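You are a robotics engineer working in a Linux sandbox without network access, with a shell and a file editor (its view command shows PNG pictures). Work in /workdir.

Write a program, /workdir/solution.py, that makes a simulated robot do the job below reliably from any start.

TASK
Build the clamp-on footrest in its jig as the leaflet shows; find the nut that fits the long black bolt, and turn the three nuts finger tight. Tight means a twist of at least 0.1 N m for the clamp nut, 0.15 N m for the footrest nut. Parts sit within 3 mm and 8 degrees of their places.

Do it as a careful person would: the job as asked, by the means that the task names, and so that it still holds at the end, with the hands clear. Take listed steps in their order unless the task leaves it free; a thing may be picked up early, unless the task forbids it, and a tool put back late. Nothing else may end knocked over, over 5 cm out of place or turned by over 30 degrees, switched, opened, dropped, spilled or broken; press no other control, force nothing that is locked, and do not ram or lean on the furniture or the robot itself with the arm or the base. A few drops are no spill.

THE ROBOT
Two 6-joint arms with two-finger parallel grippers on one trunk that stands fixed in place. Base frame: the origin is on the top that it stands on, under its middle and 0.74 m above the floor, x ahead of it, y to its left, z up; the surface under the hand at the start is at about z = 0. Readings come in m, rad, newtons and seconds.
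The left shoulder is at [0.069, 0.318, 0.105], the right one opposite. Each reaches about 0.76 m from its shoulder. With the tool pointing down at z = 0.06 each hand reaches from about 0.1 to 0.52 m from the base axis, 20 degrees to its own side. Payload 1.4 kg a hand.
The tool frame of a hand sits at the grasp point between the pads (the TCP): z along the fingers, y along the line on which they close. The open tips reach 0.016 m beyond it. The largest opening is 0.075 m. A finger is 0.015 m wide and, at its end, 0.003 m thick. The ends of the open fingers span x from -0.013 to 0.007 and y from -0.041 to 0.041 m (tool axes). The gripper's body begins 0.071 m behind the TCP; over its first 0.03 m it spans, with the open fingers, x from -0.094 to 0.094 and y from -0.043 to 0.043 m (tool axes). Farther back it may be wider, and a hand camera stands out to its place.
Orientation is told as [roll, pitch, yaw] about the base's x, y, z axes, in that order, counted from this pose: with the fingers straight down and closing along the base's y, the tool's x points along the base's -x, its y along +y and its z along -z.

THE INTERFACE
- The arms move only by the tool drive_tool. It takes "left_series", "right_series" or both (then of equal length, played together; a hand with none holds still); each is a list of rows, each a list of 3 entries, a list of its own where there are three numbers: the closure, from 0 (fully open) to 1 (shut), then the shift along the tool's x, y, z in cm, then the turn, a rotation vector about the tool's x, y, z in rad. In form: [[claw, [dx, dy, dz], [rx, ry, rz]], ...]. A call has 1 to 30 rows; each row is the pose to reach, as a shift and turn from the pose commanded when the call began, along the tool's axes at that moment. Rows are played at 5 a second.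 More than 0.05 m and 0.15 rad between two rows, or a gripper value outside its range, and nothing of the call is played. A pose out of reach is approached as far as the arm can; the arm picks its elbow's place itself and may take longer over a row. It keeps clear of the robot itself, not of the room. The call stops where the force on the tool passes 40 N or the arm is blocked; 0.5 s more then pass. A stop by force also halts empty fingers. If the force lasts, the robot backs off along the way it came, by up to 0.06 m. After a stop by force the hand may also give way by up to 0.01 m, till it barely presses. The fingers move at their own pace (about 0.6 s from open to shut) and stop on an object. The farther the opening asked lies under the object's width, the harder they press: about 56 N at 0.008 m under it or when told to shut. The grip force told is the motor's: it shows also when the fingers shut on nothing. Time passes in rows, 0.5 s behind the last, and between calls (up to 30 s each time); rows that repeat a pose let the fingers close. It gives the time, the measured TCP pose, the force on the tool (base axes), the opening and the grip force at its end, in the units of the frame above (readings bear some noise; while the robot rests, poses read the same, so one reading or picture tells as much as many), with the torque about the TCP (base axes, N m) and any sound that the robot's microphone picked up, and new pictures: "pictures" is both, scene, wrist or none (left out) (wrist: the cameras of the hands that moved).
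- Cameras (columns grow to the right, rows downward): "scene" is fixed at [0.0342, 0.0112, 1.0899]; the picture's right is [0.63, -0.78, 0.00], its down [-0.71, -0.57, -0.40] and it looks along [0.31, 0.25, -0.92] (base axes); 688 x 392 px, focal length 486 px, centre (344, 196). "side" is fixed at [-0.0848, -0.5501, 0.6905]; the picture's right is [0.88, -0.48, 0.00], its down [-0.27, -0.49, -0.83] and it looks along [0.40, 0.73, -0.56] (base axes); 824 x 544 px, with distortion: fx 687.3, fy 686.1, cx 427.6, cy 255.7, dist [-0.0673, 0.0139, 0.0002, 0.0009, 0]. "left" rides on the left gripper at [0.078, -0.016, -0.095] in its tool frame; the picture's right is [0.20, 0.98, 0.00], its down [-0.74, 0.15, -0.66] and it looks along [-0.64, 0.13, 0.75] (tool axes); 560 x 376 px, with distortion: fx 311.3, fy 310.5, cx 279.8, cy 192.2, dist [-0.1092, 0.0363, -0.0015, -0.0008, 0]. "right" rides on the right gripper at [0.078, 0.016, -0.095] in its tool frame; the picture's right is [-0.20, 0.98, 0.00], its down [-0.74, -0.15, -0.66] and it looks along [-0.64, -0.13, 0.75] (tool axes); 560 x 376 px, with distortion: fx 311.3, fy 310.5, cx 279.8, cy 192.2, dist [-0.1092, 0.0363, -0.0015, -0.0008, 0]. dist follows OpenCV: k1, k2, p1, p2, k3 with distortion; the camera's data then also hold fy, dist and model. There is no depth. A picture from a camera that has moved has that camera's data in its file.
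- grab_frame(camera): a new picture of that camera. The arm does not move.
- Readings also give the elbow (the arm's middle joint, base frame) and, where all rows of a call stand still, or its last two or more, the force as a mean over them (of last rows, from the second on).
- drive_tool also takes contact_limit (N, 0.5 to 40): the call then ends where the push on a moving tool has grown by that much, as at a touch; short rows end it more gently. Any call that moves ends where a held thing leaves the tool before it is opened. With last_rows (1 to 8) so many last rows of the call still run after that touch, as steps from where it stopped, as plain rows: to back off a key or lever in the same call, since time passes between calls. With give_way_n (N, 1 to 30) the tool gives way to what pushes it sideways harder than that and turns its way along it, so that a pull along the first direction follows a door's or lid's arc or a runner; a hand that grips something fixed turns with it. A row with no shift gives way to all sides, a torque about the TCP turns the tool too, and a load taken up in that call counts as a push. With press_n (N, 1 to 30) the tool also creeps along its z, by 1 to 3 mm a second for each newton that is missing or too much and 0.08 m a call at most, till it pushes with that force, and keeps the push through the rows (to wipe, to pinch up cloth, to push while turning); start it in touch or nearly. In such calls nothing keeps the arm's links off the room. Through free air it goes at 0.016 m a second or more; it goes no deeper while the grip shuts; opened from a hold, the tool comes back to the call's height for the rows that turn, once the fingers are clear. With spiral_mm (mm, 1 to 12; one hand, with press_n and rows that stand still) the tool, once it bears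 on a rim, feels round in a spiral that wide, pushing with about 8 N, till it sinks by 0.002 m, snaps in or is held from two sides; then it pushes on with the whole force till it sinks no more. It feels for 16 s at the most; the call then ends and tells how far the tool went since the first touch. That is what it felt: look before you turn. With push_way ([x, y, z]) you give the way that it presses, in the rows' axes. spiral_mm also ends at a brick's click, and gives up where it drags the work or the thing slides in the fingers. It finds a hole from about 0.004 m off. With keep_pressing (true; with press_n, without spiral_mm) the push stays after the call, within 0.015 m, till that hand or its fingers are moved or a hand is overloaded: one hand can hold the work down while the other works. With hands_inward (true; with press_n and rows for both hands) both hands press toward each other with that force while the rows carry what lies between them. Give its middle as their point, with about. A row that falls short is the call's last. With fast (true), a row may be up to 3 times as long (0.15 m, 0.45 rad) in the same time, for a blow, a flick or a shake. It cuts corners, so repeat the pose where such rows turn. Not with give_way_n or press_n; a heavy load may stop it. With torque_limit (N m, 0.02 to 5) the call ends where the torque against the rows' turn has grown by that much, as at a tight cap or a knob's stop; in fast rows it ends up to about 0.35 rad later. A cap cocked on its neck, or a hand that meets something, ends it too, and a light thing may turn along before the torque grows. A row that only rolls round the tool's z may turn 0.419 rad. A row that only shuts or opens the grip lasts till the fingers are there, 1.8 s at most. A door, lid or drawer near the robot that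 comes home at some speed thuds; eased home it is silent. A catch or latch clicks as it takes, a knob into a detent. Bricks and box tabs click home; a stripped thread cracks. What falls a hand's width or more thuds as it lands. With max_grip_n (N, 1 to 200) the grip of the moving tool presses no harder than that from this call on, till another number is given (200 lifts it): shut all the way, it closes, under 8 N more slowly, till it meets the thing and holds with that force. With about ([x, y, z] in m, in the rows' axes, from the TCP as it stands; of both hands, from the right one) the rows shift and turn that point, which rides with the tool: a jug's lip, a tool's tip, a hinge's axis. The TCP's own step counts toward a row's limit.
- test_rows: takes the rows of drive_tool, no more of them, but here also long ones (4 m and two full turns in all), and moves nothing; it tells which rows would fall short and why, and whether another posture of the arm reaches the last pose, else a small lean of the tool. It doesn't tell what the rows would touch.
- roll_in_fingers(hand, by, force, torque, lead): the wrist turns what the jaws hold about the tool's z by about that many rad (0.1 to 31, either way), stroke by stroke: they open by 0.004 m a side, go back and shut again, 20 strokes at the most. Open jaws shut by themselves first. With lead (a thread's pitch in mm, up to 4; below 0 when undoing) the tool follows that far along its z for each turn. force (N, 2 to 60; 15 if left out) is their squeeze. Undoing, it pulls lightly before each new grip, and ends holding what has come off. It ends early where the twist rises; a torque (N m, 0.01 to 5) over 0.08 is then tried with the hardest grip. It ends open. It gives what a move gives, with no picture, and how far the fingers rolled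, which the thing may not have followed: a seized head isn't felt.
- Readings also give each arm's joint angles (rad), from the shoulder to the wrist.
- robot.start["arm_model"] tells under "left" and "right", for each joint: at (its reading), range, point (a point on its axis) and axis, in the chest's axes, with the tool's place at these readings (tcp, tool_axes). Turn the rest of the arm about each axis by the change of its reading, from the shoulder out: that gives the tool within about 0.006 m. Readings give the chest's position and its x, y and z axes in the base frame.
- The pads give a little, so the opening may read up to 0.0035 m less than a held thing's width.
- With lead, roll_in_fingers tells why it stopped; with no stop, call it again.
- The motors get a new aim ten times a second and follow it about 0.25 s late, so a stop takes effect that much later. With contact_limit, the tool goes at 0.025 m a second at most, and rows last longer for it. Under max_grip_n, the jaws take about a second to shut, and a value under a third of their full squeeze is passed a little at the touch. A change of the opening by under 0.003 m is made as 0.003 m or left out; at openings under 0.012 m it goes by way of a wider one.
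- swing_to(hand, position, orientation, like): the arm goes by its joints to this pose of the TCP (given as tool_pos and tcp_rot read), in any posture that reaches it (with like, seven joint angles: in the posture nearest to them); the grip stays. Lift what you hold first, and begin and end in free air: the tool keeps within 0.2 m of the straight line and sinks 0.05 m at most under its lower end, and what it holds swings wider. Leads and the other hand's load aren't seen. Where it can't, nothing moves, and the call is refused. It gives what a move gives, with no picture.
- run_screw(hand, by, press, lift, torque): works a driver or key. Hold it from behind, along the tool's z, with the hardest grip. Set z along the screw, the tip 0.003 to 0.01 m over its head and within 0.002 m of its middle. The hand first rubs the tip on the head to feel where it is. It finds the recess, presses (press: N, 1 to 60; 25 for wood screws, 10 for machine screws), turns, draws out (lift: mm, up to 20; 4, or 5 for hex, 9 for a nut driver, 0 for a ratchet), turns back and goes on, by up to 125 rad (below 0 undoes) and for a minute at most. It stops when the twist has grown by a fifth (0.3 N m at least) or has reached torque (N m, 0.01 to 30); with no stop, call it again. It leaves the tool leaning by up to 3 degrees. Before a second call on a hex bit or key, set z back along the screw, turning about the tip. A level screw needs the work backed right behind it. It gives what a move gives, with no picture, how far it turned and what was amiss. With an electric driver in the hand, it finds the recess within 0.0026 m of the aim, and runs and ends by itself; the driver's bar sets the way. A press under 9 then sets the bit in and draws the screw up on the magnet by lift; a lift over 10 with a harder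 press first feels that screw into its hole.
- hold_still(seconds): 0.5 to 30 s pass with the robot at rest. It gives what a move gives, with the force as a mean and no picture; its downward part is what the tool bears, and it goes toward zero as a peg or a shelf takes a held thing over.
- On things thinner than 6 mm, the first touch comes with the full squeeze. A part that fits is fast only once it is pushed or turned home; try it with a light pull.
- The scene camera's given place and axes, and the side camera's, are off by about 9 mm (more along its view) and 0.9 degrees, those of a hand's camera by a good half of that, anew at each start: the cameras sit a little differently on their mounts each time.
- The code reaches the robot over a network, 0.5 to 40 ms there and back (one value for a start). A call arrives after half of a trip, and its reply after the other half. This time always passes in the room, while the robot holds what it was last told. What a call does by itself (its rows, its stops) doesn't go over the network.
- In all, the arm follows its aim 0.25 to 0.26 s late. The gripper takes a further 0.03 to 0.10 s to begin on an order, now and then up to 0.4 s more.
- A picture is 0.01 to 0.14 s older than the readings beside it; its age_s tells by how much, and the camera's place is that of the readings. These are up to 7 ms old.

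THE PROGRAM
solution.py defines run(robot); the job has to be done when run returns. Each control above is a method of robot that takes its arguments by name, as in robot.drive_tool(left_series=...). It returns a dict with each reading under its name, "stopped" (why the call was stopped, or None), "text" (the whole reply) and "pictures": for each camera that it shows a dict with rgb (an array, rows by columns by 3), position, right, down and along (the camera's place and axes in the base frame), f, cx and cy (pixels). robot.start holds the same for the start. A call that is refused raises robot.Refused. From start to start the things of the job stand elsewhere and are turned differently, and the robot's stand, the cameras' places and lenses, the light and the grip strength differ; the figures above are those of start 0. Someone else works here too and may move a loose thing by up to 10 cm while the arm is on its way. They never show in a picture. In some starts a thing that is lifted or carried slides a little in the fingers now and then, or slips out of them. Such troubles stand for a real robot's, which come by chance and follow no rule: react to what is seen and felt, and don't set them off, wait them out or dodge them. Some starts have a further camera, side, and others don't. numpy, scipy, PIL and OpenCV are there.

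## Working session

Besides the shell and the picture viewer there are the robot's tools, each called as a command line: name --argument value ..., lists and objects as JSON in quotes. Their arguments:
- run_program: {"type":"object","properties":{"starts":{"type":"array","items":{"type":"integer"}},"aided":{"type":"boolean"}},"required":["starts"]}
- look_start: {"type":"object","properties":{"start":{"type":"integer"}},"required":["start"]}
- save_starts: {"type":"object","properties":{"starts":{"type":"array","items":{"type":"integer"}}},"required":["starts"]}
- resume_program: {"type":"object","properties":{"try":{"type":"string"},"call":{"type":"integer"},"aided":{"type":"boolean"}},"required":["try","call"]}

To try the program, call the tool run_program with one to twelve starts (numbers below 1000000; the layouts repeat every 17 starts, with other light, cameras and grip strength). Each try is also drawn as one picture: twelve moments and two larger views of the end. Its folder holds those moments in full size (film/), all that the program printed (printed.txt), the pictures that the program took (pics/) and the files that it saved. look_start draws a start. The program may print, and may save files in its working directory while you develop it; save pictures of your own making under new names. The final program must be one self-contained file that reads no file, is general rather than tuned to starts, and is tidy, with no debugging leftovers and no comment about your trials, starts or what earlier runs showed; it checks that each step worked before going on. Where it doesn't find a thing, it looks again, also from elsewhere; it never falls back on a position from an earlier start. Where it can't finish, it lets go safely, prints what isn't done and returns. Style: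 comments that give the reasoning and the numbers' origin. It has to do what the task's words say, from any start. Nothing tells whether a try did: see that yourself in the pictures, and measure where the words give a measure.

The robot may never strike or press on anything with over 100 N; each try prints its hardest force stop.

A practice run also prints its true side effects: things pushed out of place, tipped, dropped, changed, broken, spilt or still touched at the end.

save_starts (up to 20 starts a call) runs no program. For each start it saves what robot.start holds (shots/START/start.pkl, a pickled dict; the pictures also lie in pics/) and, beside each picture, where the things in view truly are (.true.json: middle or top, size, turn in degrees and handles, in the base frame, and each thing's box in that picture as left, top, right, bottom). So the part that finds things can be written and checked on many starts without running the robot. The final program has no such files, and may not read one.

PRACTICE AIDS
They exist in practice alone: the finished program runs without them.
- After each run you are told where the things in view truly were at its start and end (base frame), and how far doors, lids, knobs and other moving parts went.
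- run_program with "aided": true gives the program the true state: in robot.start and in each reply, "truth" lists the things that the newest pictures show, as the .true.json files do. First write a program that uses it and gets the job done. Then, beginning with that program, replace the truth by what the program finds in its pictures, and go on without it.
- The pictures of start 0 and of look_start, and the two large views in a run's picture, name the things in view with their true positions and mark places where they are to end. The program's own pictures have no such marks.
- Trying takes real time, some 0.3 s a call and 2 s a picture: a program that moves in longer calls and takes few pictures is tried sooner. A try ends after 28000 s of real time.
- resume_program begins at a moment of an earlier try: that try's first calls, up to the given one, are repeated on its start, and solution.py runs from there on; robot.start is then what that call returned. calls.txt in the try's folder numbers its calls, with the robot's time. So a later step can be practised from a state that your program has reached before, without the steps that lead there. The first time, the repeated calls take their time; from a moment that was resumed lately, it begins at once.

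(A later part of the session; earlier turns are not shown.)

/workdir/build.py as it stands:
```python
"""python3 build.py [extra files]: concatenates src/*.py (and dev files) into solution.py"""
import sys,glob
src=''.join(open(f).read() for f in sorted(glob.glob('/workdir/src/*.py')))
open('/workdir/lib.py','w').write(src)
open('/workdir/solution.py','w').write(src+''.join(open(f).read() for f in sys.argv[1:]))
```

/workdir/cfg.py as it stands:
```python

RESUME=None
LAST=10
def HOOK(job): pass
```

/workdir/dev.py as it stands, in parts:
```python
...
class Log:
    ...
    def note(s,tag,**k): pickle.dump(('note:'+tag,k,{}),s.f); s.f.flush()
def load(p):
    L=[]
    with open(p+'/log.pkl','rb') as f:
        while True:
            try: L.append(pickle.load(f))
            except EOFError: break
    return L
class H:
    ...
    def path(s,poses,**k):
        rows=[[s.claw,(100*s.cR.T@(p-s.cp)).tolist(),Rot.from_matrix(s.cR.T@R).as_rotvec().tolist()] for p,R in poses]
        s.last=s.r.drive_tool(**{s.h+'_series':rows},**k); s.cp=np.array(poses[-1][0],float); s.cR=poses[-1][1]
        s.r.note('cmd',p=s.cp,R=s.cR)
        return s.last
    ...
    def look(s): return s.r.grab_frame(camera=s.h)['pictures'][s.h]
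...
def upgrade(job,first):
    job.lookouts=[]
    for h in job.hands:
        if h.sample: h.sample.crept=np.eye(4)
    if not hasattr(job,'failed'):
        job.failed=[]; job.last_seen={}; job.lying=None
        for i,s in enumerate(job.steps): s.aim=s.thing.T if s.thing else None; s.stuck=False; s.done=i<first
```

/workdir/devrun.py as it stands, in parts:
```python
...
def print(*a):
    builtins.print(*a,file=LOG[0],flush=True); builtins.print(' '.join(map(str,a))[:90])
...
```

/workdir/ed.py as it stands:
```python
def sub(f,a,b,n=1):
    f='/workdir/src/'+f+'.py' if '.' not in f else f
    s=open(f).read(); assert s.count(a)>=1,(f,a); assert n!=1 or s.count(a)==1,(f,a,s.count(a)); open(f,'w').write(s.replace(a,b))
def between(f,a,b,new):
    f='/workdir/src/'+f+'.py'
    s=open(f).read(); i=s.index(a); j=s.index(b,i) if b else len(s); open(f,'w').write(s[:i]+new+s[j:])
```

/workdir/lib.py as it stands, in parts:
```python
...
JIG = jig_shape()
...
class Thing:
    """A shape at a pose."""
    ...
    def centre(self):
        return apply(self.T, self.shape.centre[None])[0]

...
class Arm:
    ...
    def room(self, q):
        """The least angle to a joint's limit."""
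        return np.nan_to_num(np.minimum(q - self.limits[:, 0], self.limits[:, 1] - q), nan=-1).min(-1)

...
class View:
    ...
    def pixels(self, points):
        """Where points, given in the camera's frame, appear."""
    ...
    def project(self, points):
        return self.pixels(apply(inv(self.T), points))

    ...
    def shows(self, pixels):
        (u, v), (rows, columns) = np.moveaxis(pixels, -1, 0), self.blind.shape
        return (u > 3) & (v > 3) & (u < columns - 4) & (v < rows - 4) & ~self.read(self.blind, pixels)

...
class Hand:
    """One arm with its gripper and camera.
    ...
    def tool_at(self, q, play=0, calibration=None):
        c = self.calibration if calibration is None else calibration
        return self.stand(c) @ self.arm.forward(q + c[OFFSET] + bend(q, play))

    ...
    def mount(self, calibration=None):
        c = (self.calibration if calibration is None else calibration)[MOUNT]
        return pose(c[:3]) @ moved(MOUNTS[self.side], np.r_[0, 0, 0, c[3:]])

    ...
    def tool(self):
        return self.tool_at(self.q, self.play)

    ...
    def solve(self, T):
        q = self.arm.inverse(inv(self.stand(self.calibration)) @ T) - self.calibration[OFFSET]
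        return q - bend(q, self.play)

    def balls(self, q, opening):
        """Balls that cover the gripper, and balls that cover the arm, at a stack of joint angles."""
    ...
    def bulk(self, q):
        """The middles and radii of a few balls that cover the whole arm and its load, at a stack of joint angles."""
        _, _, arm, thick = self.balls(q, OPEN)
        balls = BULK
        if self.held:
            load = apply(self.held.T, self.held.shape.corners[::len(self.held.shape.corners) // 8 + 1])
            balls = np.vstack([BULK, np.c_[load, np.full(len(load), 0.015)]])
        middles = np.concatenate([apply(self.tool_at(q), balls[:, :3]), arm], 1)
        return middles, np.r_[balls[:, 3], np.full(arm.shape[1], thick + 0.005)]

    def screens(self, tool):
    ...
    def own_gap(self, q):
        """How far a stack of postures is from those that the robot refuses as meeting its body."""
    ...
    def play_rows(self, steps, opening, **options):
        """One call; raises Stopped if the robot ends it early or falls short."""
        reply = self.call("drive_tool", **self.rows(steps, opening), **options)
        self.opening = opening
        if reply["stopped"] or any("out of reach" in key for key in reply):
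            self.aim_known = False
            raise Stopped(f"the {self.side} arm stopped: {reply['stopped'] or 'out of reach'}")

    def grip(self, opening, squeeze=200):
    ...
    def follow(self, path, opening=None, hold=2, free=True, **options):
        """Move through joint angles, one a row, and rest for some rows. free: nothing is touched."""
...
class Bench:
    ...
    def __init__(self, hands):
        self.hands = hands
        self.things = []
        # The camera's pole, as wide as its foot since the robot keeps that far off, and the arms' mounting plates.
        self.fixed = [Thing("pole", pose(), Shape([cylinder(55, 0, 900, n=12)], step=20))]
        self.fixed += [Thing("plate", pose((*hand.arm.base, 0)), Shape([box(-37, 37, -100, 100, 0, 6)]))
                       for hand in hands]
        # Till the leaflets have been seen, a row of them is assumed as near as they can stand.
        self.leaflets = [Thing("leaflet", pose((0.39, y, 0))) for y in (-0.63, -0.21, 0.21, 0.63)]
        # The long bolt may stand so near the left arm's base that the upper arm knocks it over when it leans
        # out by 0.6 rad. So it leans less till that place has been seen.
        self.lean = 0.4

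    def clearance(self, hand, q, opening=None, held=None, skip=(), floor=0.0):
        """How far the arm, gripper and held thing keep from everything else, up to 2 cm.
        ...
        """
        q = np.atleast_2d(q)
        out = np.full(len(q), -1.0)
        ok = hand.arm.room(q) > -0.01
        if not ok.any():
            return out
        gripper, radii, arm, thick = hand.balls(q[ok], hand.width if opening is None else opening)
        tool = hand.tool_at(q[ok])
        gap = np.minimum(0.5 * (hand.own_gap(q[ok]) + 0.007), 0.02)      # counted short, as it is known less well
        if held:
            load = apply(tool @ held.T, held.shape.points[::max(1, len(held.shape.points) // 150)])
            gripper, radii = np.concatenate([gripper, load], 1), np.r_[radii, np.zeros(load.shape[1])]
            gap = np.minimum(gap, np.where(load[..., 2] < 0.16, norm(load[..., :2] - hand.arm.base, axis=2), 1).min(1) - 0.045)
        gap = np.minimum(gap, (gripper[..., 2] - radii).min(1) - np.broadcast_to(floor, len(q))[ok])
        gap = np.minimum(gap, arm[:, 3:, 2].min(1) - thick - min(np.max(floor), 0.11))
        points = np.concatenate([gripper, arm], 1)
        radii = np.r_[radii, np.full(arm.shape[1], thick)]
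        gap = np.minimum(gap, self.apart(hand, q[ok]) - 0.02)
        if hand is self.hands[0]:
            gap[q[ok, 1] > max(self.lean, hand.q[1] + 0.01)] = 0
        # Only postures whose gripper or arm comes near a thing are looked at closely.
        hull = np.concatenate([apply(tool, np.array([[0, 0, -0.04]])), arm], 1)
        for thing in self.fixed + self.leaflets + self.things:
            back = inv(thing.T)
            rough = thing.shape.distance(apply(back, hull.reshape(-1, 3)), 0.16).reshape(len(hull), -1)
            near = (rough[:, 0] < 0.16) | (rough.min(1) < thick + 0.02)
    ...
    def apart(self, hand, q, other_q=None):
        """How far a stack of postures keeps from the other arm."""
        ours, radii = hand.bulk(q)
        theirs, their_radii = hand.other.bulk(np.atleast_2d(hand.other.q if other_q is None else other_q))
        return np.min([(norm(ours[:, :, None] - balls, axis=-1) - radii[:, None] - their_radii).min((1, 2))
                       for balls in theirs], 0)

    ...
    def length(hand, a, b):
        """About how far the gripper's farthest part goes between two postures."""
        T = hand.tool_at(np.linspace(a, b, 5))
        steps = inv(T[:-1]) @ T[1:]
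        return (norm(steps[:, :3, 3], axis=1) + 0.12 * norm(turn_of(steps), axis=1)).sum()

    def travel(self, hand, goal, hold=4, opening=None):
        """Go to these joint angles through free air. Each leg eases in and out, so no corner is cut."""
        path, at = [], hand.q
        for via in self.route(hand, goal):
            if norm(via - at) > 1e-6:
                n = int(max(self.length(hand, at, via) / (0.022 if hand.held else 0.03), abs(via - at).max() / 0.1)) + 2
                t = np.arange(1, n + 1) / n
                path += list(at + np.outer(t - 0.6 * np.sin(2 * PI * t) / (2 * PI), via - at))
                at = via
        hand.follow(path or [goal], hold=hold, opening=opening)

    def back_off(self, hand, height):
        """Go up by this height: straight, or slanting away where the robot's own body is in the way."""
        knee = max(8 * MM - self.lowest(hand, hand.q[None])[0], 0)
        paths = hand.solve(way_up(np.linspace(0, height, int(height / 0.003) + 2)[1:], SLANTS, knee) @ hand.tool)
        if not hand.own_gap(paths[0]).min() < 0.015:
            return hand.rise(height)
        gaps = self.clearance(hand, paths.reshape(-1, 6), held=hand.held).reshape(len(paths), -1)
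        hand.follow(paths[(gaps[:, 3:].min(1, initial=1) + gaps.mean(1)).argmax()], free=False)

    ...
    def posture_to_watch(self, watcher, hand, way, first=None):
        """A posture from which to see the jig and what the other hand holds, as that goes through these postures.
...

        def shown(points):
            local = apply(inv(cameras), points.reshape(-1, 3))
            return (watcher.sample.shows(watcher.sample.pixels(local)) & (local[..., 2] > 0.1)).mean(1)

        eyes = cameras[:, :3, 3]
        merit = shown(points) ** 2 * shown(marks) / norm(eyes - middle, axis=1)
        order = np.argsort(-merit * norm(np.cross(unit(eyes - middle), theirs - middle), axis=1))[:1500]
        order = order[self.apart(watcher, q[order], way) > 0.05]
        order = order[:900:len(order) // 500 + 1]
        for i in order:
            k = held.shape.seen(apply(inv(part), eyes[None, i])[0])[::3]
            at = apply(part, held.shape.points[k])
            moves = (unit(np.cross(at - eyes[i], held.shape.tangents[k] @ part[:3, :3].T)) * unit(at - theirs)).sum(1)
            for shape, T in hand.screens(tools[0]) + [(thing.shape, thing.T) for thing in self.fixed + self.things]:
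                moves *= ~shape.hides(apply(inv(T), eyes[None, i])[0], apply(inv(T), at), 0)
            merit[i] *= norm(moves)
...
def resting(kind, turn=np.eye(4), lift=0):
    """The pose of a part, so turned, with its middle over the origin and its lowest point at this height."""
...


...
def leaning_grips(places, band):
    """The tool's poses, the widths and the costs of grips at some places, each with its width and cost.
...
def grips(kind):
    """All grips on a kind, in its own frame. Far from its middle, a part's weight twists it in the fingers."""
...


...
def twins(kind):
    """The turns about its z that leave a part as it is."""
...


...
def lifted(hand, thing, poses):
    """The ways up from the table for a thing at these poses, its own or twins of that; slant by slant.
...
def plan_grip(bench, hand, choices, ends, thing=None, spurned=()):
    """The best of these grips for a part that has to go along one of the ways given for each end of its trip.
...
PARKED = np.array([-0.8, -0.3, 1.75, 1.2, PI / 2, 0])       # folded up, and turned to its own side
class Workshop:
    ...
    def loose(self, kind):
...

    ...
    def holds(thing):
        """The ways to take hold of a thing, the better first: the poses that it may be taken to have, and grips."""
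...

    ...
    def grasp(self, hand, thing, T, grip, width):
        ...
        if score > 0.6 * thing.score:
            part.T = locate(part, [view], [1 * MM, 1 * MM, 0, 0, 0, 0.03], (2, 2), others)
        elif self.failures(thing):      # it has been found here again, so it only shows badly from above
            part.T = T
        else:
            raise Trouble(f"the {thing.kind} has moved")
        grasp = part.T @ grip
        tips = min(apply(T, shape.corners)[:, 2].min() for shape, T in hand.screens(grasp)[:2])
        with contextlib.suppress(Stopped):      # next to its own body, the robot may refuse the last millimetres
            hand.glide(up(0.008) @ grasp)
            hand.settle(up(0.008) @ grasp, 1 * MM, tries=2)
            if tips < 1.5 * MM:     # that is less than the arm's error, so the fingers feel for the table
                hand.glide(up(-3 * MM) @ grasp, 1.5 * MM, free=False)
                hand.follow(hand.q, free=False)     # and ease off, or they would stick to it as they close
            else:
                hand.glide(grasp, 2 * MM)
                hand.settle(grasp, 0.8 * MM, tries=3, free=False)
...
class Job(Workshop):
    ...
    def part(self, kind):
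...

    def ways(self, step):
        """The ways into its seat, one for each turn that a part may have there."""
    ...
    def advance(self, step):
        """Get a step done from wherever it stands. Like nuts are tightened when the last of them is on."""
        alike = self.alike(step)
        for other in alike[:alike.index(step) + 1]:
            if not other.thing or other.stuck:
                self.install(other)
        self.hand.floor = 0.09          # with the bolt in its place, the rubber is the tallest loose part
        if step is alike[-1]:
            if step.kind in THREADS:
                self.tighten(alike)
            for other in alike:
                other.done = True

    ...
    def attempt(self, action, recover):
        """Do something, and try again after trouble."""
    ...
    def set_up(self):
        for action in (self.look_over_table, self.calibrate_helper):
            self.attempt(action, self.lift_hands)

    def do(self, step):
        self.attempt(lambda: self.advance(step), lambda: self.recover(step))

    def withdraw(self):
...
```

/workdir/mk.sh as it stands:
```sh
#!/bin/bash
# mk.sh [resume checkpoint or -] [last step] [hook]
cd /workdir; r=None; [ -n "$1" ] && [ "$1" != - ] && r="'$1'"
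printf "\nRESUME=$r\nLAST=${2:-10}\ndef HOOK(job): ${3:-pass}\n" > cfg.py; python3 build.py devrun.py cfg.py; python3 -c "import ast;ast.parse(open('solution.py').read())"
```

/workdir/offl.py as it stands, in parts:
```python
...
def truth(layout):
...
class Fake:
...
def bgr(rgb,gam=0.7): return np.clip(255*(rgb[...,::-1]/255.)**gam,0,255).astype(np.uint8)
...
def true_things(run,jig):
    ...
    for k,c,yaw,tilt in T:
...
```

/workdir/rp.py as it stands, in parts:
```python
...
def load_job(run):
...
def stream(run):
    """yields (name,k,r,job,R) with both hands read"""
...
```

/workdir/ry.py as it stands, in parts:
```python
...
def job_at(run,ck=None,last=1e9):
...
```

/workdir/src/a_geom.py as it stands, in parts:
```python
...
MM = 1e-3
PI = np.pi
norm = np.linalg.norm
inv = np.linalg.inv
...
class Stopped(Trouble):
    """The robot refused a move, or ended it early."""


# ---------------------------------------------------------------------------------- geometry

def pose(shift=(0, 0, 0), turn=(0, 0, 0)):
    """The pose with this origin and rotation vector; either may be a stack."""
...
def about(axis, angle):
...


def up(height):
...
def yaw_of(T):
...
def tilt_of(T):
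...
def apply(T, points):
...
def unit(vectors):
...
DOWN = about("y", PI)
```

```bash
cd /workdir; cat > t40.py <<'EOF'
from rp import *
for n,k,r,job,R in stream('runs/026_start65'):
    if r.get('_n')==803:
        h,g=job.helper,job.hand; a,ra=h.bulk(h.q[None]); b,rb=g.bulk(g.q[None]); d=norm(a[0][:,None]-b[0],axis=-1)-ra[:,None]-rb
        for i in np.argsort(d.ravel())[:4]:
            i,j=divmod(i,d.shape[1]); print(i,j,round(d[i,j]*1000),np.round(a[0,i]*1000),ra[i],np.round(b[0,j]*1000),rb[j])
        print(r['left_elbow'],r['right_elbow'],np.round(np.array([x[1] for x in k['right_series'][:5]]),1)); print(np.round(a[0,12::2]*1000)); print(np.round(b[0,12::2]*1000)); break
print(np.round(h.arm.points*1000), np.round(h.arm.tool[:3,3]*1000))
EOF
python3 t40.py; ls runs/026_start65/film
```

```text
8 22 50 [196. 172. 330.] 0.042 [174. 308. 349.] 0.047
8 23 51 [196. 172. 330.] 0.042 [209. 311. 340.] 0.047
0 11 58 [220. 137. 230.] 0.028 [338. 197. 237.] 0.046
8 21 59 [196. 172. 330.] 0.042 [140. 306. 358.] 0.047
[0.107, 0.3029, 0.3678] [0.0859, -0.1412, 0.3278] [[-0.2 -0.2 -0.1]
 [-1.3 -0.  -1.1]
 [-2.7  0.3 -2.8]
 [-3.9  0.3 -4.3]
 [-4.6  0.2 -5.3]]
[[  88. -289.   98.]
 [  93. -249.  162.]
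 [  99. -209.  226.]
 [ 104. -169.  290.]
 [ 107. -149.  322.]
 [ 116.  -87.  356.]
 [ 125.  -24.  390.]
 [ 135.   39.  425.]
 [ 139.   70.  442.]
 [ 146.  109.  379.]]
[[ 79. 301. 104.]
 [ 86. 302. 180.]
 [ 94. 302. 255.]
 [101. 303. 330.]
 [105. 303. 367.]
 [174. 308. 349.]
 [244. 313. 331.]
 [314. 318. 313.]
 [348. 321. 303.]
 [346. 320. 229.]]
[[  60. -300.   64.]
 [  80. -300.  105.]
 [  80. -300.  369.]
 [  20. -300.  614.]
 [  20. -300.  688.]
 [  20. -300.  688.]] [  64. -134.  688.]
00_0s.png
01_43s.png
02_85s.png
03_138s.png
04_238s.png
05_341s.png
06_528s.png
07_731s.png
08_955s.png
09_1119s.png
10_1311s.png
11_1516s.png
```

```bash
cd /workdir; cat > t40.py <<'EOF'
from rp import *
out=[]
for run in sorted(glob.glob('runs/02[36]_*')):
    if not os.path.exists(run+'/s0.ck'): continue
    best={}
    for n,k,r,job,R in stream(run):
        if n=='drive_tool':
            h,g=job.helper,job.hand
            if norm(h.q-PARKED)<.1 or norm(g.q-PARKED)<.1: continue
            a,ra=h.bulk(h.q[None]); b,rb=g.bulk(g.q[None]); d=norm(a[0][:,None]-b[0],axis=-1)-ra[:,None]-rb
            if 'other arm' in r['text']: print(run[5:],r['_n'],'REFUSED',round(d.min()*1000)); break
            for key,dd in (('gg',d[:12,:12]),('ga',d[:12,12:]),('ag',d[12:,:12]),('aa',d[12:,12:])):
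                v=(round(dd.min()*1000),*map(int,divmod(dd.argmin(),dd.shape[1])))
                best[key]=min(best.get(key,v),v)
    print(run[5:],*['%s %d(%d,%d)'%(k,*v) for k,v in best.items() if v[0]<75])
EOF
time python3 t40.py
```

```text
023_start47 gg 51(8,11) ga 60(7,4)
023_start48 gg 67(0,2)
023_start50 gg 62(8,5)
023_start51 gg 51(0,1) ga 43(7,4)
023_start56 gg 51(8,2) ga 67(8,18)
023_start57 gg 48(8,11) ga 71(2,17)
023_start63 gg 60(0,1)
026_start52 gg 45(8,11) ga 57(7,4)
026_start53 gg 38(6,11) ga 65(1,18)
026_start54 gg 37(6,8) ga 54(7,3)
026_start55 gg 49(2,2) ga 64(2,18)
026_start64 gg 31(0,2) ga 59(7,3)
026_start65 803 REFUSED 50
026_start65 gg 42(2,11) ga 56(8,11)
026_start66
026_start67 gg 45(2,2) ga 70(2,18)
026_start68 gg 20(7,5) ga 51(6,3)
026_start73 gg 40(2,11) ga 70(8,11)
026_start74 gg 42(2,2) ga 57(2,17)
026_start80 gg 50(0,1) ga 73(2,18)
real	0m9.458s
user	0m4.416s
sys	0m1.999s
```

```bash
cd /workdir; cat > e.py <<'EOF'
from ed import *
sub('a_geom','''    """The robot refused a move, or ended it early."""
''','''    """The robot refused a move, or ended it early."""


class FellShort(Stopped):
    """The robot ended a move to keep clear of itself, or at the end of its reach."""
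''')
sub('e_hand','''        if reply["stopped"] or any("out of reach" in key for key in reply):
            self.aim_known = False
            raise Stopped(f"the {self.side} arm stopped: {reply['stopped'] or 'out of reach'}")
''','''        short = [why for key, why in reply.items() if "out of reach" in key]
        if short or reply["stopped"]:
            self.aim_known = False
            raise (FellShort if short else Stopped)(f"the {self.side} arm stopped: {(short or [reply['stopped']])[0]}")
''')
sub('e_hand','''        return middles, np.r_[balls[:, 3], np.full(arm.shape[1], thick + 0.005)]
''','''        # The robot keeps the other gripper farther from the forearm than from the upper arm and the wrist.
        return middles, np.r_[balls[:, 3], thick + np.repeat((0.012, 0.025, 0.012), (8, 8, 3))]
''')
sub('f_plan','''        self.lean = 0.4
''','''        self.lean = 0.4
        self.wary = 0           # how much farther than usual the arms are to keep from the robot itself
''')
sub('f_plan','np.minimum(0.5 * (hand.own_gap(q[ok]) + 0.007), 0.02)      # counted','np.minimum(0.5 * (hand.own_gap(q[ok]) + 0.007 - self.wary), 0.02)      # counted')
sub('f_plan','self.apart(hand, q[ok]) - 0.02)','self.apart(hand, q[ok]) - 0.02 - self.wary)')
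between('f_plan','    def travel(','    def back_off(','''    def travel(self, hand, goal, hold=4, opening=None, wary=0):
        """Go to these joint angles through free air. Each leg eases in and out, so no corner is cut.

        If the robot finds the way too near to itself, a wider one is taken from there.
        """
        path, at, self.wary = [], hand.q, wary
        try:
            route = self.route(hand, goal)
        finally:
            self.wary = 0
        for via in route:
            if norm(via - at) > 1e-6:
                n = int(max(self.length(hand, at, via) / (0.022 if hand.held else 0.03), abs(via - at).max() / 0.1)) + 2
                t = np.arange(1, n + 1) / n
                path += list(at + np.outer(t - 0.6 * np.sin(2 * PI * t) / (2 * PI), via - at))
                at = via
        try:
            hand.follow(path or [goal], hold=hold, opening=opening)
        except FellShort as short:
            note("  short", short)
            if wary > 0.03:
                raise
            self.travel(hand, goal, hold, opening, wary + 0.02)

''')
sub('j_work','contextlib.suppress(Stopped):      # next','contextlib.suppress(FellShort):    # next')
sub('f_plan','order = order[self.apart(watcher, q[order], way) > 0.05]','order = order[self.apart(watcher, q[order], way) > 0.045]')
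sub('dev.py',"    job.lookouts=[]\n","    job.lookouts=[]; job.bench.wary=0\n")
EOF
python3 e.py; python3 build.py; cat > t4.py <<'EOF'
from offl import *
import pickle
lib.note=lambda *a,**k: None
def start(l): return pickle.load(open(f'shots/{l}/start.pkl','rb'))
lib.Hand.allowed=lambda s,q: s.own_gap(q).min()>0.002
lib.views_from=lambda b,h,q: q
for l in eval(sys.argv[1]):
    R=Fake(start(l)); R.next=R.start; job=Job(R); hs=job.hands; B=job.bench; h=hs[0]; hs[1].calibrated=True; hs[1].sample=hs[1].look(); hs[1].q=h.q=PARKED
    T,J=truth(l); jig=pose(J); TT=true_things('start%d'%l,jig); job.jig=Thing('jig',jig,JIG); t0=time.time()
    o=[]; B.lean=9
    B.leaflets=[Thing('leaflet',pose((max(J[0]+.12,max(t.T[0,3] for t in TT)+.025),y,0))) for y in(-.21,.21,.63)]
    B.things=[job.jig,Thing('rest',jig@pose((-.12,-.002,0))@about('z',PI/2))]+TT
    for step in job.steps:
        k=step.kind; t=[t for t in TT if t.kind==k][0]; TT.remove(t)
        t.T[2,3]={'bracket':.0101,'tube':.014,'U-bolt':.003}.get(k,0); t.rest=resting(k)
        e=[lifted(h,t,t.T@twins(k)),job.ways(step)]
        p=plan_grip(B,h,grips(k),e,t)
        if norm(t.centre[:2]-h.arm.base)<.12 or not p:
            o.append('**%s(%.0f) %s'%(k[:3],norm(t.centre[:2]-h.arm.base)*1000,p and '%.1f'%p[0]))
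            for here,ch in job.holds(t):
                w=lifted(h,t,here); t1=time.time(); pp=plan_grip(B,h,ch,[w],t)
                o.append('[%s]'%(pp and '%.1f g%.0f s%d w%.0f %.0fs'%(pp[0],h.own_gap(h.solve(w[pp[3][0]]@pp[1])).min()*1000,pp[3][0]//len(here),pp[2]*1000,time.time()-t1)))
        B.things.remove(t); h.floor=.09; q0=h.q
        if not p: p=plan_grip(B,h,grips(k),e[1:]); p=(*p[:3],[0]+p[3])
        seat=e[1][p[3][1],0]; h.held=Thing(k,inv(p[1])); h.width=p[2]; hover=step.stops[0][0]*MM+.012-seat[2,3]
        path=h.solve(up(np.r_[hover-.012,0,hover])@seat@p[1]); h.q=path[-1]
        if len(sys.argv)>2:
            q=B.posture_to_watch(hs[1],h,path); q2=B.posture_to_watch(hs[1],h,path,q); hs[1].q=q; rt=B.route(hs[1],q2); hs[1].q=PARKED; c=(h.tool_at(path[0])@h.held.T@np.r_[h.held.shape.centre,1])[:3]
            a,b=(hs[1].tool_at(np.array([q,q2]))@hs[1].mount())[:,:3,3]-c
            o.append('%s %.0f,%.0f/%.0f%s'%(k[:2],norm(a)*100,norm(b)*100,np.degrees(np.arccos(a@b/norm(a)/norm(b))),'r'*(len(rt)-1)))
        h.held=None; h.q=q0
        t.T=jig@step.seat; B.things.append(t)
    print(l,'%.0fs'%(time.time()-t0),*o,flush=True)
EOF
(python3 t4.py "[13,15,9,0,3,5,6]" &  python3 t4.py "[1,14,2,10]" w; wait)
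```

```text
13 1s **foo(94) None [None] [1.2 g8 s1 w65 0s]
15 2s **bol(73) None [None] [None]
9 2s **bol(95) 0.6 [0.5 g10 s2 w12 0s] [1.0 g10 s3 w42 1s]
0 2s **cla(105) 1.4 [1.3 g4 s0 w13 0s] [0.5 g13 s0 w41 0s] **foo(115) None [0.2 g19 s1 w19 0s] [0.0 g17 s1 w26 0s]
3 1s **sad(115) 0.7 [0.7 g13 s1 w22 0s] [0.6 g15 s1 w44 0s] **cla(95) 1.5 [0.8 g13 s7 w13 0s] [0.3 g16 s0 w18 0s]
5 1s **cla(119) 1.3 [0.7 g10 s4 w13 0s] [0.2 g18 s1 w18 0s] **foo(88) None [0.6 g9 s1 w19 0s] [0.8 g9 s1 w26 0s]
6 1s **cla(111) 1.1 [0.3 g16 s8 w13 0s] [0.0 g17 s0 w18 0s]
1 18s bo 33,37/54rr U- 36,36/42rr tu 32,35/42rr sa 41,36/49r br 35,38/52 cl 35,39/47 cl 32,32/41rr ru 27,27/37rr wa 28,30/55r fo 28,30/41
14 36s bo 33,33/58 U- 33,32/61 **tub(220) None [0.1 g26 s0 w28 0s] [0.0 g31 s0 w28 0s] tu 28,35/41 **sad(415) None [None] [None] sa 31,32/74r br 29,31/47rr cl 31,35/79rr cl 32,36/69 ru 28,29/54 wa 28,34/57 fo 29,34/66
2 22s bo 29,40/66r U- 32,32/59 tu 28,35/48 sa 31,31/42rr br 29,31/47rr cl 31,30/61r cl 33,31/48 ru 27,27/54rr wa 32,28/53rr fo 28,34/58
10 20s bo 33,38/53r U- 33,32/61 tu 28,35/41 sa 32,35/59 br 29,31/36 cl 31,35/62 cl 32,31/41 ru 27,33/35rr wa 32,28/53 fo 31,31/49
```

```bash
cd /workdir; cat > t41.py <<'EOF'
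from ry import *
job,R=job_at('026_start66',0); B=job.bench; h=job.hand
T,J=truth(15); B.things=[job.jig]+true_things('start66',job.jig.T); t=[t for t in B.things if t.kind=='bolt'][0]
for u in B.things: u.T[2,3]={'bracket':.0101,'tube':.014,'U-bolt':.003}.get(u.kind,0)
print(mm(t.centre),[(u.kind,mm(u.centre),round(yaw_of(u.T),2)) for u in B.things if norm(u.centre-t.centre)<.16])
if __name__=='__main__':
  for z in (.7,15,30,45,60,75,88,95):
    w=20 if z<5 else 12; out=[]
    for aside in (0,10,20):
        P=[(pose((*t.centre[:2],z*MM))@about('z',y)@pose((0,s*MM,0)),0,0) for y in np.arange(0,2*PI,PI/24) for s in {aside,-aside}]
        T,_,_=leaning_grips(P,8*MM); q=h.solve(T); ok=h.arm.room(q)>.03; T,q=T[ok],q[ok]; g=h.own_gap(q); ok=g>-.002; T,q,g=T[ok],q[ok],g[ok]
        if not len(q): out.append('-'); continue
        og=h.own_gap; h.own_gap=lambda q: np.ones(len(q))
        c=np.min([B.clearance(h,q,(w+10+2*aside)*MM,floor=-1)]+[B.clearance(h,q,o*MM,skip=[t],floor=-1) for o in (w,w+aside)],0); del h.own_gap
        i=np.argmax(np.minimum(g,3*c)); out.append('g%.0f c%.1f lean%.1f q5 %.1f'%(g[i]*1000,c[i]*1000,tilt_of(T[i]@DOWN),q[i,5]))
    print(z,*out,sep=' | ')
EOF
python3 t41.py
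```

```text
[117.8,253.0,52.5] [('U-bolt', '[183.8,233.8,33.5]', np.float64(-1.57)), ('bolt', '[117.8,253.0,52.5]', np.float64(-1.59))]
0.7 | g0 c-2.7 lean0.2 q5 0.3 | g1 c-4.8 lean0.4 q5 0.4 | g10 c-3.5 lean0.3 q5 0.4
15 | g4 c-2.2 lean0.3 q5 0.2 | g2 c-2.3 lean0.3 q5 0.2 | g-2 c-3.6 lean0.6 q5 0.4
30 | g3 c2.2 lean0.3 q5 0.2 | g3 c5.0 lean0.2 q5 0.3 | g6 c5.0 lean0.2 q5 0.3
45 | g3 c2.1 lean0.5 q5 0.1 | g4 c2.1 lean0.5 q5 0.2 | g7 c2.1 lean0.5 q5 0.2
60 | g4 c5.0 lean0.5 q5 0.1 | g6 c5.0 lean0.6 q5 0.1 | g6 c5.0 lean0.5 q5 0.1
75 | g2 c5.0 lean0.4 q5 0.1 | g5 c5.0 lean0.2 q5 0.1 | g6 c5.0 lean0.3 q5 0.1
88 | g3 c5.0 lean0.2 q5 0.1 | g5 c5.2 lean0.6 q5 0.9 | g5 c5.1 lean0.0 q5 0.2
95 | g4 c5.0 lean0.1 q5 0.1 | g7 c5.3 lean0.6 q5 0.9 | g7 c5.3 lean0.6 q5 0.8
```

```bash
cd /workdir; python3 - <<'EOF'
from rp import *
best=[]
for run in ['026_start55','026_start68']:
  for n,k,r,job,R in stream('runs/'+run):
    if n=='grab_frame' and k['camera']!='scene':
        h=job.hands[k['camera']=='right']; v=h.look(); L=job.bench.leaflets[0].T
        c=apply(L,np.array([[.135,.21,.265],[.135,-.21,.265],[0,-.21,0],[0,.21,0]])); loc=apply(inv(v.T),c)
        g=np.array([c[0]+a*(c[1]-c[0])+b*(c[3]-c[0]) for a in np.linspace(0,.5,6) for b in np.linspace(.1,.45,5)]); lg=apply(inv(v.T),g)
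        s=(v.shows(v.pixels(lg))&(lg[:,2]>.05)).mean()
        if s>.9: best.append((s/norm(lg.mean(0))*abs(unit(lg.mean(0))@v.T[:3,:3].T@L[:3,:3]@np.array([.89,0,-.45])),v,c))
best.sort(key=lambda b:-b[0]); ims=[]
for s,v,c in best[:1]:
    a,b=np.meshgrid(np.linspace(-.03,1.03,1000),np.linspace(0,.75,520)); P=c[0]+a[...,None]*(c[1]-c[0])+b[...,None]*(c[3]-c[0])
    uv=v.project(P.reshape(-1,3)).reshape(520,1000,2).astype(np.float32); ims.append(cv2.remap(bgr(v.rgb,1),uv,None,cv2.INTER_CUBIC))
cv2.imwrite('v/a.png',np.vstack(ims)); print(len(best))
EOF
```

```text
12
```

View /workdir/v/a.png

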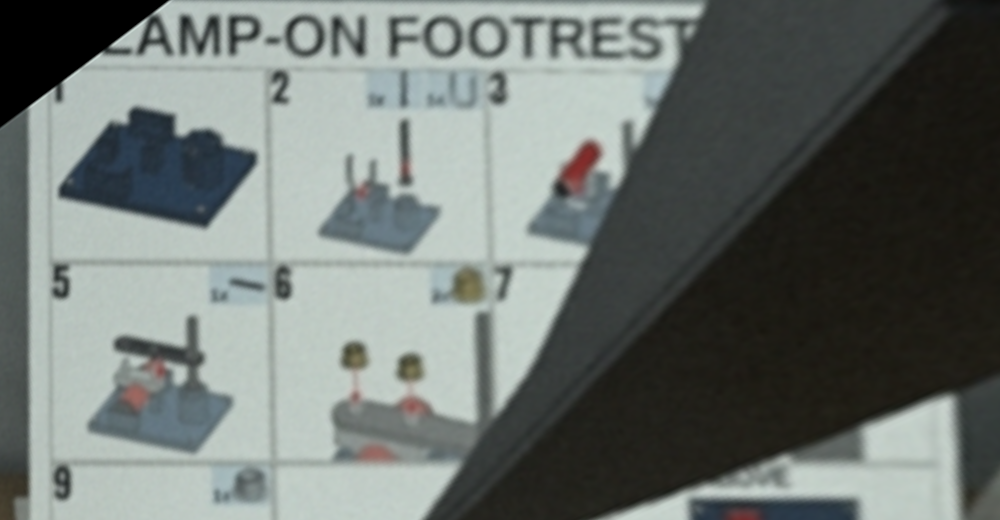

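```bash
cd /workdir; cat > e.py <<'EOF'
from ed import *
sub('k_job','''            self.attempt(action, self.lift_hands)
''','''            self.attempt(action, self.lift_hands)
        # The two bolts are one step of the leaflet. Next to the arm's base, the long one needs all the room there is.
        if any(norm(bolt.centre[:2] - self.hand.arm.base) < 0.085 for bolt in self.loose("bolt")):
            self.steps[:2] = self.steps[1::-1]
''')
sub('k_job','''        self.hand.floor = 0.09          # with the bolt in its place, the rubber is the tallest loose part
''','''        if self.part("bolt"):           # now the rubber is the tallest loose part
            self.hand.floor = 0.09
''')
sub('t4.py','''    for step in job.steps:
''','''    if l==15: job.steps[:2]=job.steps[1::-1]
    for step in job.steps:
''')
sub('t4.py','if norm(t.centre[:2]-h.arm.base)<.12 or not p:','if norm(t.centre[:2]-h.arm.base)<.12 or not p or k=="U-bolt":')
EOF
python3 e.py; python3 build.py; python3 t4.py "[15]"
```

```text
15 1s **U-b(139) 0.1 [0.0 g34 s0 w46 0s] [0.0 g19 s0 w8 0s] **bol(73) None [None] [1.4 g4 s1 w19 0s]
```

```bash
cd /workdir; ./mk.sh - 2
```

```text
(no output)
```

run_program --starts '[66,83,100,94]' --aided true

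```text
start 66: the program ran to its end; ended at 531 s after 272 calls; force stops 0; side effects: none; picture: runs/027_start66/film.png
truly, at the start (base frame, m): clamp u-bolt middle [0.183, 0.235, 0.033], turned -90.0 degrees; long black footrest bolt middle [0.117, 0.254, 0.053], turned -91.0 degrees; crash bar tube middle [0.041, 0.116, 0.014], turned 91.0 degrees; clamp saddle middle [0.501, 0.292, 0.007], turned 163.0 degrees; footrest bracket middle [0.186, 0.072, 0.013], turned -95.0 degrees; footrest rubber middle [0.429, 0.26, 0.036], turned -136.0 degrees; footrest washer middle [0.334, -0.09, 0.002], turned -114.0 degrees; clamp nut middle [0.259, -0.176, 0.006], turned 15.0 degrees; clamp nut middle [0.083, 0.004, 0.006], turned 144.0 degrees; footrest nut middle [0.061, -0.147, 0.007], turned -57.0 degrees; large bezel middle [0.293, -0.335, 0.007], turned -90.0 degrees; small bezel middle [0.288, -0.253, 0.007], turned -90.0 degrees; fuel gauge middle [0.2, -0.261, 0.013], turned -90.0 degrees; speedometer middle [0.2, -0.34, 0.013], turned -90.0 degrees; undersize nut middle [0.263, -0.105, 0.007], turned -70.0 degrees; leaflet middle [0.557, -0.505, 0.133], turned -90.0 degrees
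truly, at the end (base frame, m): clamp u-bolt middle [0.298, 0.109, 0.042], turned -90.0 degrees; long black footrest bolt middle [0.298, 0.038, 0.099], turned -151.0 degrees; crash bar tube middle [0.041, 0.116, 0.014], turned 91.0 degrees; clamp saddle middle [0.501, 0.292, 0.007], turned 163.0 degrees; footrest bracket middle [0.186, 0.072, 0.013], turned -95.0 degrees; footrest rubber middle [0.429, 0.26, 0.036], turned -136.0 degrees; footrest washer middle [0.334, -0.09, 0.002], turned -114.0 degrees; clamp nut middle [0.259, -0.176, 0.006], turned 15.0 degrees; clamp nut middle [0.083, 0.004, 0.006], turned 144.0 degrees; footrest nut middle [0.061, -0.147, 0.007], turned -57.0 degrees; warning bulb middle [0.173, -0.458, 0.016], turned -90.0 degrees; warning bulb middle [0.173, -0.416, 0.016], turned -90.0 degrees; speedometer middle [0.2, -0.34, 0.013], turned -90.0 degrees; large bezel middle [0.293, -0.335, 0.007], turned -90.0 degrees; fuel gauge middle [0.2, -0.261, 0.013], turned -90.0 degrees; small bezel middle [0.288, -0.253, 0.007], turned -90.0 degrees
bring left bolt 1.22 lean 0.30 slant 1 width 42.0
DONE

start 83: the program ran to its end; ended at 476 s after 232 calls; force stops 0; side effects: none; picture: runs/027_start83/film.png
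truly, at the start (base frame, m): clamp u-bolt middle [0.183, 0.235, 0.033], turned -90.0 degrees; long black footrest bolt middle [0.117, 0.254, 0.053], turned -91.0 degrees; crash bar tube middle [0.041, 0.116, 0.014], turned 91.0 degrees; clamp saddle middle [0.501, 0.292, 0.007], turned 163.0 degrees; footrest bracket middle [0.186, 0.072, 0.013], turned -95.0 degrees; footrest rubber middle [0.429, 0.26, 0.036], turned -136.0 degrees; footrest washer middle [0.334, -0.09, 0.002], turned -114.0 degrees; clamp nut middle [0.259, -0.176, 0.006], turned 15.0 degrees; clamp nut middle [0.083, 0.004, 0.006], turned 144.0 degrees; footrest nut middle [0.061, -0.147, 0.007], turned -57.0 degrees; large bezel middle [0.293, -0.335, 0.007], turned -90.0 degrees; small bezel middle [0.288, -0.253, 0.007], turned -90.0 degrees; fuel gauge middle [0.2, -0.261, 0.013], turned -90.0 degrees; speedometer middle [0.2, -0.34, 0.013], turned -90.0 degrees; undersize nut middle [0.263, -0.105, 0.007], turned -70.0 degrees; leaflet middle [0.557, -0.505, 0.133], turned -90.0 degrees
truly, at the end (base frame, m): clamp u-bolt middle [0.298, 0.109, 0.042], turned -90.0 degrees; long black footrest bolt middle [0.298, 0.038, 0.099], turned 29.0 degrees; crash bar tube middle [0.041, 0.116, 0.014], turned 91.0 degrees; clamp saddle middle [0.501, 0.292, 0.007], turned 163.0 degrees; footrest bracket middle [0.186, 0.072, 0.013], turned -95.0 degrees; footrest rubber middle [0.429, 0.26, 0.036], turned -136.0 degrees; footrest washer middle [0.334, -0.09, 0.002], turned -114.0 degrees; clamp nut middle [0.259, -0.176, 0.006], turned 15.0 degrees; clamp nut middle [0.083, 0.004, 0.006], turned 144.0 degrees; footrest nut middle [0.061, -0.147, 0.007], turned -57.0 degrees; warning bulb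 middle [0.173, -0.5, 0.016], turned -90.0 degrees; speedometer middle [0.2, -0.34, 0.013], turned -90.0 degrees; large bezel middle [0.293, -0.335, 0.007], turned -90.0 degrees; fuel gauge middle [0.2, -0.261, 0.013], turned -90.0 degrees; small bezel middle [0.288, -0.253, 0.007], turned -90.0 degrees; leaflet middle [0.557, -0.505, 0.133], turned -90.0 degrees
bring left bolt 1.01 lean 0.40 slant 1 width 42.0
DONE

start 100: the program ran to its end; ended at 541 s after 232 calls; force stops 0; side effects: none; picture: runs/027_start100/film.png
truly, at the start (base frame, m): clamp u-bolt middle [0.183, 0.235, 0.033], turned -90.0 degrees; long black footrest bolt middle [0.117, 0.254, 0.053], turned -91.0 degrees; crash bar tube middle [0.041, 0.116, 0.014], turned 91.0 degrees; clamp saddle middle [0.501, 0.292, 0.007], turned 163.0 degrees; footrest bracket middle [0.186, 0.072, 0.013], turned -95.0 degrees; footrest rubber middle [0.429, 0.26, 0.036], turned -136.0 degrees; footrest washer middle [0.334, -0.09, 0.002], turned -114.0 degrees; clamp nut middle [0.259, -0.176, 0.006], turned 15.0 degrees; clamp nut middle [0.083, 0.004, 0.006], turned 144.0 degrees; footrest nut middle [0.061, -0.147, 0.007], turned -57.0 degrees; large bezel middle [0.293, -0.335, 0.007], turned -90.0 degrees; small bezel middle [0.288, -0.253, 0.007], turned -90.0 degrees; fuel gauge middle [0.2, -0.261, 0.013], turned -90.0 degrees; speedometer middle [0.2, -0.34, 0.013], turned -90.0 degrees; undersize nut middle [0.263, -0.105, 0.007], turned -70.0 degrees; leaflet middle [0.557, -0.505, 0.133], turned -90.0 degrees
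truly, at the end (base frame, m): clamp u-bolt middle [0.298, 0.11, 0.042], turned -91.0 degrees; long black footrest bolt middle [0.298, 0.038, 0.099], turned 27.0 degrees; crash bar tube middle [0.041, 0.116, 0.014], turned 91.0 degrees; clamp saddle middle [0.501, 0.292, 0.007], turned 163.0 degrees; footrest bracket middle [0.186, 0.072, 0.013], turned -95.0 degrees; footrest rubber middle [0.429, 0.26, 0.036], turned -136.0 degrees; footrest washer middle [0.334, -0.09, 0.002], turned -114.0 degrees; clamp nut middle [0.259, -0.176, 0.006], turned 15.0 degrees; clamp nut middle [0.083, 0.004, 0.006], turned 144.0 degrees; footrest nut middle [0.061, -0.147, 0.007], turned -57.0 degrees; warning bulb middle [0.173, -0.458, 0.016], turned -90.0 degrees; warning bulb middle [0.173, -0.416, 0.016], turned -90.0 degrees; speedometer middle [0.2, -0.34, 0.013], turned -90.0 degrees; large bezel middle [0.293, -0.335, 0.007], turned -90.0 degrees; fuel gauge middle [0.2, -0.261, 0.013], turned -90.0 degrees; small bezel middle [0.288, -0.253, 0.007], turned -90.0 degrees
bring left bolt 1.10 lean 0.40 slant 1 width 65.0
DONE

start 94: the program ran to its end; ended at 1316 s after 225 calls; force stops 0; side effects: none; picture: runs/027_start94/film.png
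truly, at the start (base frame, m): clamp u-bolt middle [0.233, 0.285, 0.033], turned -90.0 degrees; long black footrest bolt middle [0.148, 0.335, 0.053], turned -119.0 degrees; crash bar tube middle [0.447, 0.186, 0.014], turned 9.0 degrees; clamp saddle middle [0.358, 0.345, 0.007], turned 158.0 degrees; footrest bracket middle [0.211, 0.049, 0.009], turned -94.0 degrees; footrest rubber middle [0.265, 0.391, 0.036], turned 131.0 degrees; footrest washer middle [0.382, -0.003, 0.008], turned -90.0 degrees; clamp nut middle [0.451, 0.097, 0.006], turned -62.0 degrees; clamp nut middle [0.349, -0.116, 0.006], turned 9.0 degrees; footrest nut middle [0.453, -0.125, 0.007], turned -40.0 degrees; large bezel middle [0.343, -0.285, 0.007], turned -90.0 degrees; small bezel middle [0.338, -0.203, 0.007], turned -90.0 degrees; speedometer middle [0.25, -0.29, 0.013], turned -90.0 degrees; fuel gauge middle [0.25, -0.211, 0.013], turned -90.0 degrees; warning bulb middle [0.223, -0.366, 0.016], turned -90.0 degrees; warning bulb middle [0.223, -0.408, 0.016], turned -90.0 degrees
truly, at the end (base frame, m): clamp u-bolt middle [0.233, 0.285, 0.033], turned -90.0 degrees; long black footrest bolt middle [0.148, 0.335, 0.053], turned -119.0 degrees; crash bar tube middle [0.447, 0.186, 0.014], turned 9.0 degrees; clamp saddle middle [0.358, 0.345, 0.007], turned 158.0 degrees; footrest bracket middle [0.211, 0.049, 0.009], turned -94.0 degrees; footrest rubber middle [0.265, 0.391, 0.036], turned 131.0 degrees; footrest washer middle [0.382, -0.003, 0.008], turned -90.0 degrees; clamp nut middle [0.451, 0.097, 0.006], turned -62.0 degrees; clamp nut middle [0.349, -0.116, 0.006], turned 9.0 degrees; footrest nut middle [0.453, -0.125, 0.007], turned -40.0 degrees; warning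 bulb middle [0.223, -0.408, 0.016], turned -90.0 degrees; warning bulb middle [0.223, -0.366, 0.016], turned -90.0 degrees; speedometer middle [0.25, -0.29, 0.013], turned -90.0 degrees; large bezel middle [0.343, -0.285, 0.007], turned -90.0 degrees; fuel gauge middle [0.25, -0.211, 0.013], turned -90.0 degrees; small bezel middle [0.338, -0.203, 0.007], turned -90.0 degrees
ew is left out: no free way
a view is left out: no free way
a view is left out: no free way
a view is left out: no free way
a view is left out: no free way
a view is left out: no free way
a view is left out: no free way
a view is left out: no free way
a view is left out: no free way
a view is left out: no free way
a view is left out: no free way
a view is left out: no free way
a view is left out: no free way
a view is left out: no free way
a view is left out: no free way
a view is left out: no free way
a view is left out: no free way
a view is left out: no free way
Trouble: no U-bolt is to be seen
a view is left out: no free way
a view is left out: no free way
a view is left out: no free way
a view is left out: no free way
a view is left out: no free way
a view is left out: no free way
a view is left out: no free way
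a view is left out: no free way
a view is left out: no free way
a view is left out: no free way
a view is left out: no free way
a view is left out: no free way
a view is left out: no free way
a view is left out: no free way
a view is left out: no free way
a view is left out: no free way
a view is left out: no free way
a view is left out: no free way
a view is left out: no free way
a view is left out: no free way
a view is left out: no free way
a view is left out: no free way
a view is left out: no free way
a view is left out: no free way
a view is left out: no free way
a view is left out: no free way
a view is left out: no free way
a view is left out: no free way
Trouble: no U-bolt is to be seen
a view is left out: no free way
a view is left out: no free way
a view is left out: no free way
a view is left out: no free way
a view is left out: no free way
a view is left out: no free way
a view is left out: no free way
a view is left out: no free way
a view is left out: no free way
a view is left out: no free way
a view is left out: no free way
a view is left out: no free way
a view is left out: no free way
a view is left out: no free way
a view is left out: no free way
a view is left out: no free way
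a view is left out: no free way
a view is left out: no free way
a view is left out: no free way
a view is left out: no free way
a view is left out: no free way
a view is left out: no free way
a view is left out: no free way
a view is left out: no free way
a view is left out: no free way
a view is left out: no free way
a view is left out: no free way
a view is left out: no free way
Trouble: no U-bolt is to be seen
FAILED U-bolt given up after 8 tries
```

```bash
cd /workdir; uniq -c runs/027_start94/notes.txt | cut -c1-150 | head -20; for s in 66 83 100; do grep -E "bring|plan| at |Trouble|short| in |near bolt" runs/027_start$s/notes.txt | cut -c1-100 | tr '\n' ';'; echo; done
```

```text
      1 calibrated 14 0.5
      1 near bolt [('[148.6,336.3,52.5]', np.float32(0.42210066))]
      1 calibrated 10 0.52
      1 checkpoint 0 call 98
      1 a view is left out: no free way
      1 inspect U-bolt 0 [0.] U-bolt [234.0,285.7,3.0] 0.0
      6 a view is left out: no free way
      1 seek U-bolt 0.14 0 []
     10 a view is left out: no free way
      1 seek U-bolt 0.28 4 [('[81.0,451.5,33.5]', 0.4), ('[97.5,285.4,33.5]', 0.39), ('[86.2,468.2,4.0]', 0.34)]
      1 inspect U-bolt 3 [0.11] U-bolt [73.0,448.5,3.0] 0.0
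      1 inspect U-bolt 0 [0.] U-bolt [97.5,285.4,3.0] 0.0
     16 a view is left out: no free way
      1 seek U-bolt 0.5 6 [('[98.7,389.4,33.5]', 0.31), ('[63.9,426.5,4.0]', 0.3), ('[251.3,272.9,33.5]', 0.26)]
      1 Trouble: no U-bolt is to be seen
      4 a view is left out: no free way
      1 seek U-bolt 0.14 1 [('[351.1,344.3,4.0]', 0.15), ('[352.7,319.1,4.0]', 0.11), ('[102.2,453.1,4.0]', 0.11)]
      9 a view is left out: no free way
      1 seek U-bolt 0.28 3 [('[332.2,336.5,33.5]', 0.31), ('[350.8,341.3,4.0]', 0.27), ('[358.9,342.4,4.0]', 0.22)]
     15 a view is left out: no free way
near bolt [('[118.8,253.7,52.5]', np.float32(0.49347627))];U-bolt plan 0.01 pitch -0.1 [-0.0,-2.6,59.0] slant 0; at [0.1,-0.3,0.4] 47.0 [0.5, 0.3, 2.0];  in True [0.0,0.0,0.0] [0.5,0.1,-0.8];bring left bolt 1.22 lean 0.30 slant 1 width 42.0; at [-0.8,-0.4,2.5] 0.7 [0.3, -0.4, 3.4];bolt plan 0.01 pitch -0.2 [-3.0,0.0,75.4] slant 0; at [-0.3,-0.1,0.5] 60.0 [0.5, -1.3, 2.3];  in True [0.0,0.0,0.0] [0.2,0.2,0.6];
near bolt [('[116.2,253.7,52.5]', np.float32(0.44279364))];U-bolt plan 0.03 pitch -0.1 [-0.0,-2.6,59.0] slant 0; at [0.2,-0.5,0.2] 47.0 [-0.4, -0.6, 1.5];  in True [0.0,0.0,0.0] [-0.4,0.6,1.2];bring left bolt 1.01 lean 0.40 slant 1 width 42.0; at [-0.2,-0.0,2.7] 0.6 [2.1, 0.5, 4.2];bolt plan 0.01 pitch -0.2 [-2.9,-0.8,75.4] slant 0; at [-0.4,-0.0,-0.8] 60.0 [-3.4, 0.0, -1.5];  in True [0.0,0.0,0.0] [-0.2,0.2,0.9];
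near bolt [('[116.4,253.7,52.5]', np.float32(0.5274062))];U-bolt plan 0.01 pitch -0.2 [-0.0,-3.0,59.4] slant 0; at [0.5,0.2,-0.3] 47.0 [0.5, 0.7, 0.3];  in True [0.0,0.0,0.0] [-0.5,0.8,1.5];bring left bolt 1.10 lean 0.40 slant 1 width 65.0; at [-0.9,0.4,2.5] 0.6 [0.6, -1.6, 3.0];bolt plan 0.01 pitch -0.2 [-2.9,-0.8,75.4] slant 0; at [0.4,0.7,-0.1] 60.0 [0.7, 1.4, 2.1];  in True [0.0,0.0,0.0] [-0.1,-0.2,-0.6];
```

```bash
cd /workdir; cat > t42.py <<'EOF'
from rp import *; mm=lib.mm
import collections; D=collections.defaultdict(list)
for run in sorted(glob.glob('runs/02[367]_*')):
    if not os.path.exists(run+'/s0.ck'): continue
    job,R=load_job(run); TT=true_things(run,job.jig.T)
    for t in job.bench.things[1:]:
        d=min(norm((u.centre-t.centre)[:2]) for u in TT if u.kind==t.kind); o=min(TT,key=lambda u:norm((u.centre-t.centre)[:2]))
        D[t.kind,d<.02].append('%.2f'%t.score+('' if d<.02 else '(%s r%.0f %s)'%(run[-2:],norm(t.centre[:2]-(.06,.3))*1000,o.kind[:3] if norm((o.centre-t.centre)[:2])<.02 else '-')))
for k in sorted(D): print(k,len(D[k]),' '.join(sorted(D[k])[:5] if k[1] else sorted(D[k])))
EOF
python3 t42.py
```

```text
('U-bolt', np.False_) 1 0.50(73 r471 -)
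('U-bolt', np.True_) 22 0.58 0.69 0.69 0.71 0.71
('bolt', np.False_) 5 0.23(94 r49 -) 0.32(83 r376 rub) 0.36(66 r158 -) 0.36(66 r372 rub) 0.45(00 r639 -)
('bolt', np.True_) 22 0.42 0.44 0.49 0.53 0.93
('bracket', np.True_) 23 0.97 0.98 0.99 1.00 1.03
('clamp nut', np.True_) 46 0.60 0.62 0.63 0.64 0.64
('footrest nut', np.True_) 23 0.72 0.75 0.75 0.78 0.78
('oversize nut', np.True_) 23 0.81 0.82 0.83 0.84 0.84
('rubber', np.False_) 4 0.25(00 r606 -) 0.29(66 r602 -) 0.35(83 r605 -) 0.57(66 r79 bol)
('rubber', np.True_) 19 1.00 1.03 1.04 1.05 1.06
('saddle', np.False_) 4 0.37(66 r764 -) 0.39(66 r671 -) 0.48(00 r704 -) 0.48(83 r697 -)
('saddle', np.True_) 19 0.85 1.02 1.03 1.04 1.05
('tube', np.True_) 23 1.04 1.06 1.08 1.08 1.09
('undersize nut', np.True_) 23 0.75 0.78 0.85 0.85 0.86
('washer', np.False_) 1 0.95(57 r853 -)
('washer', np.True_) 22 0.90 0.90 0.98 1.05 1.08
```

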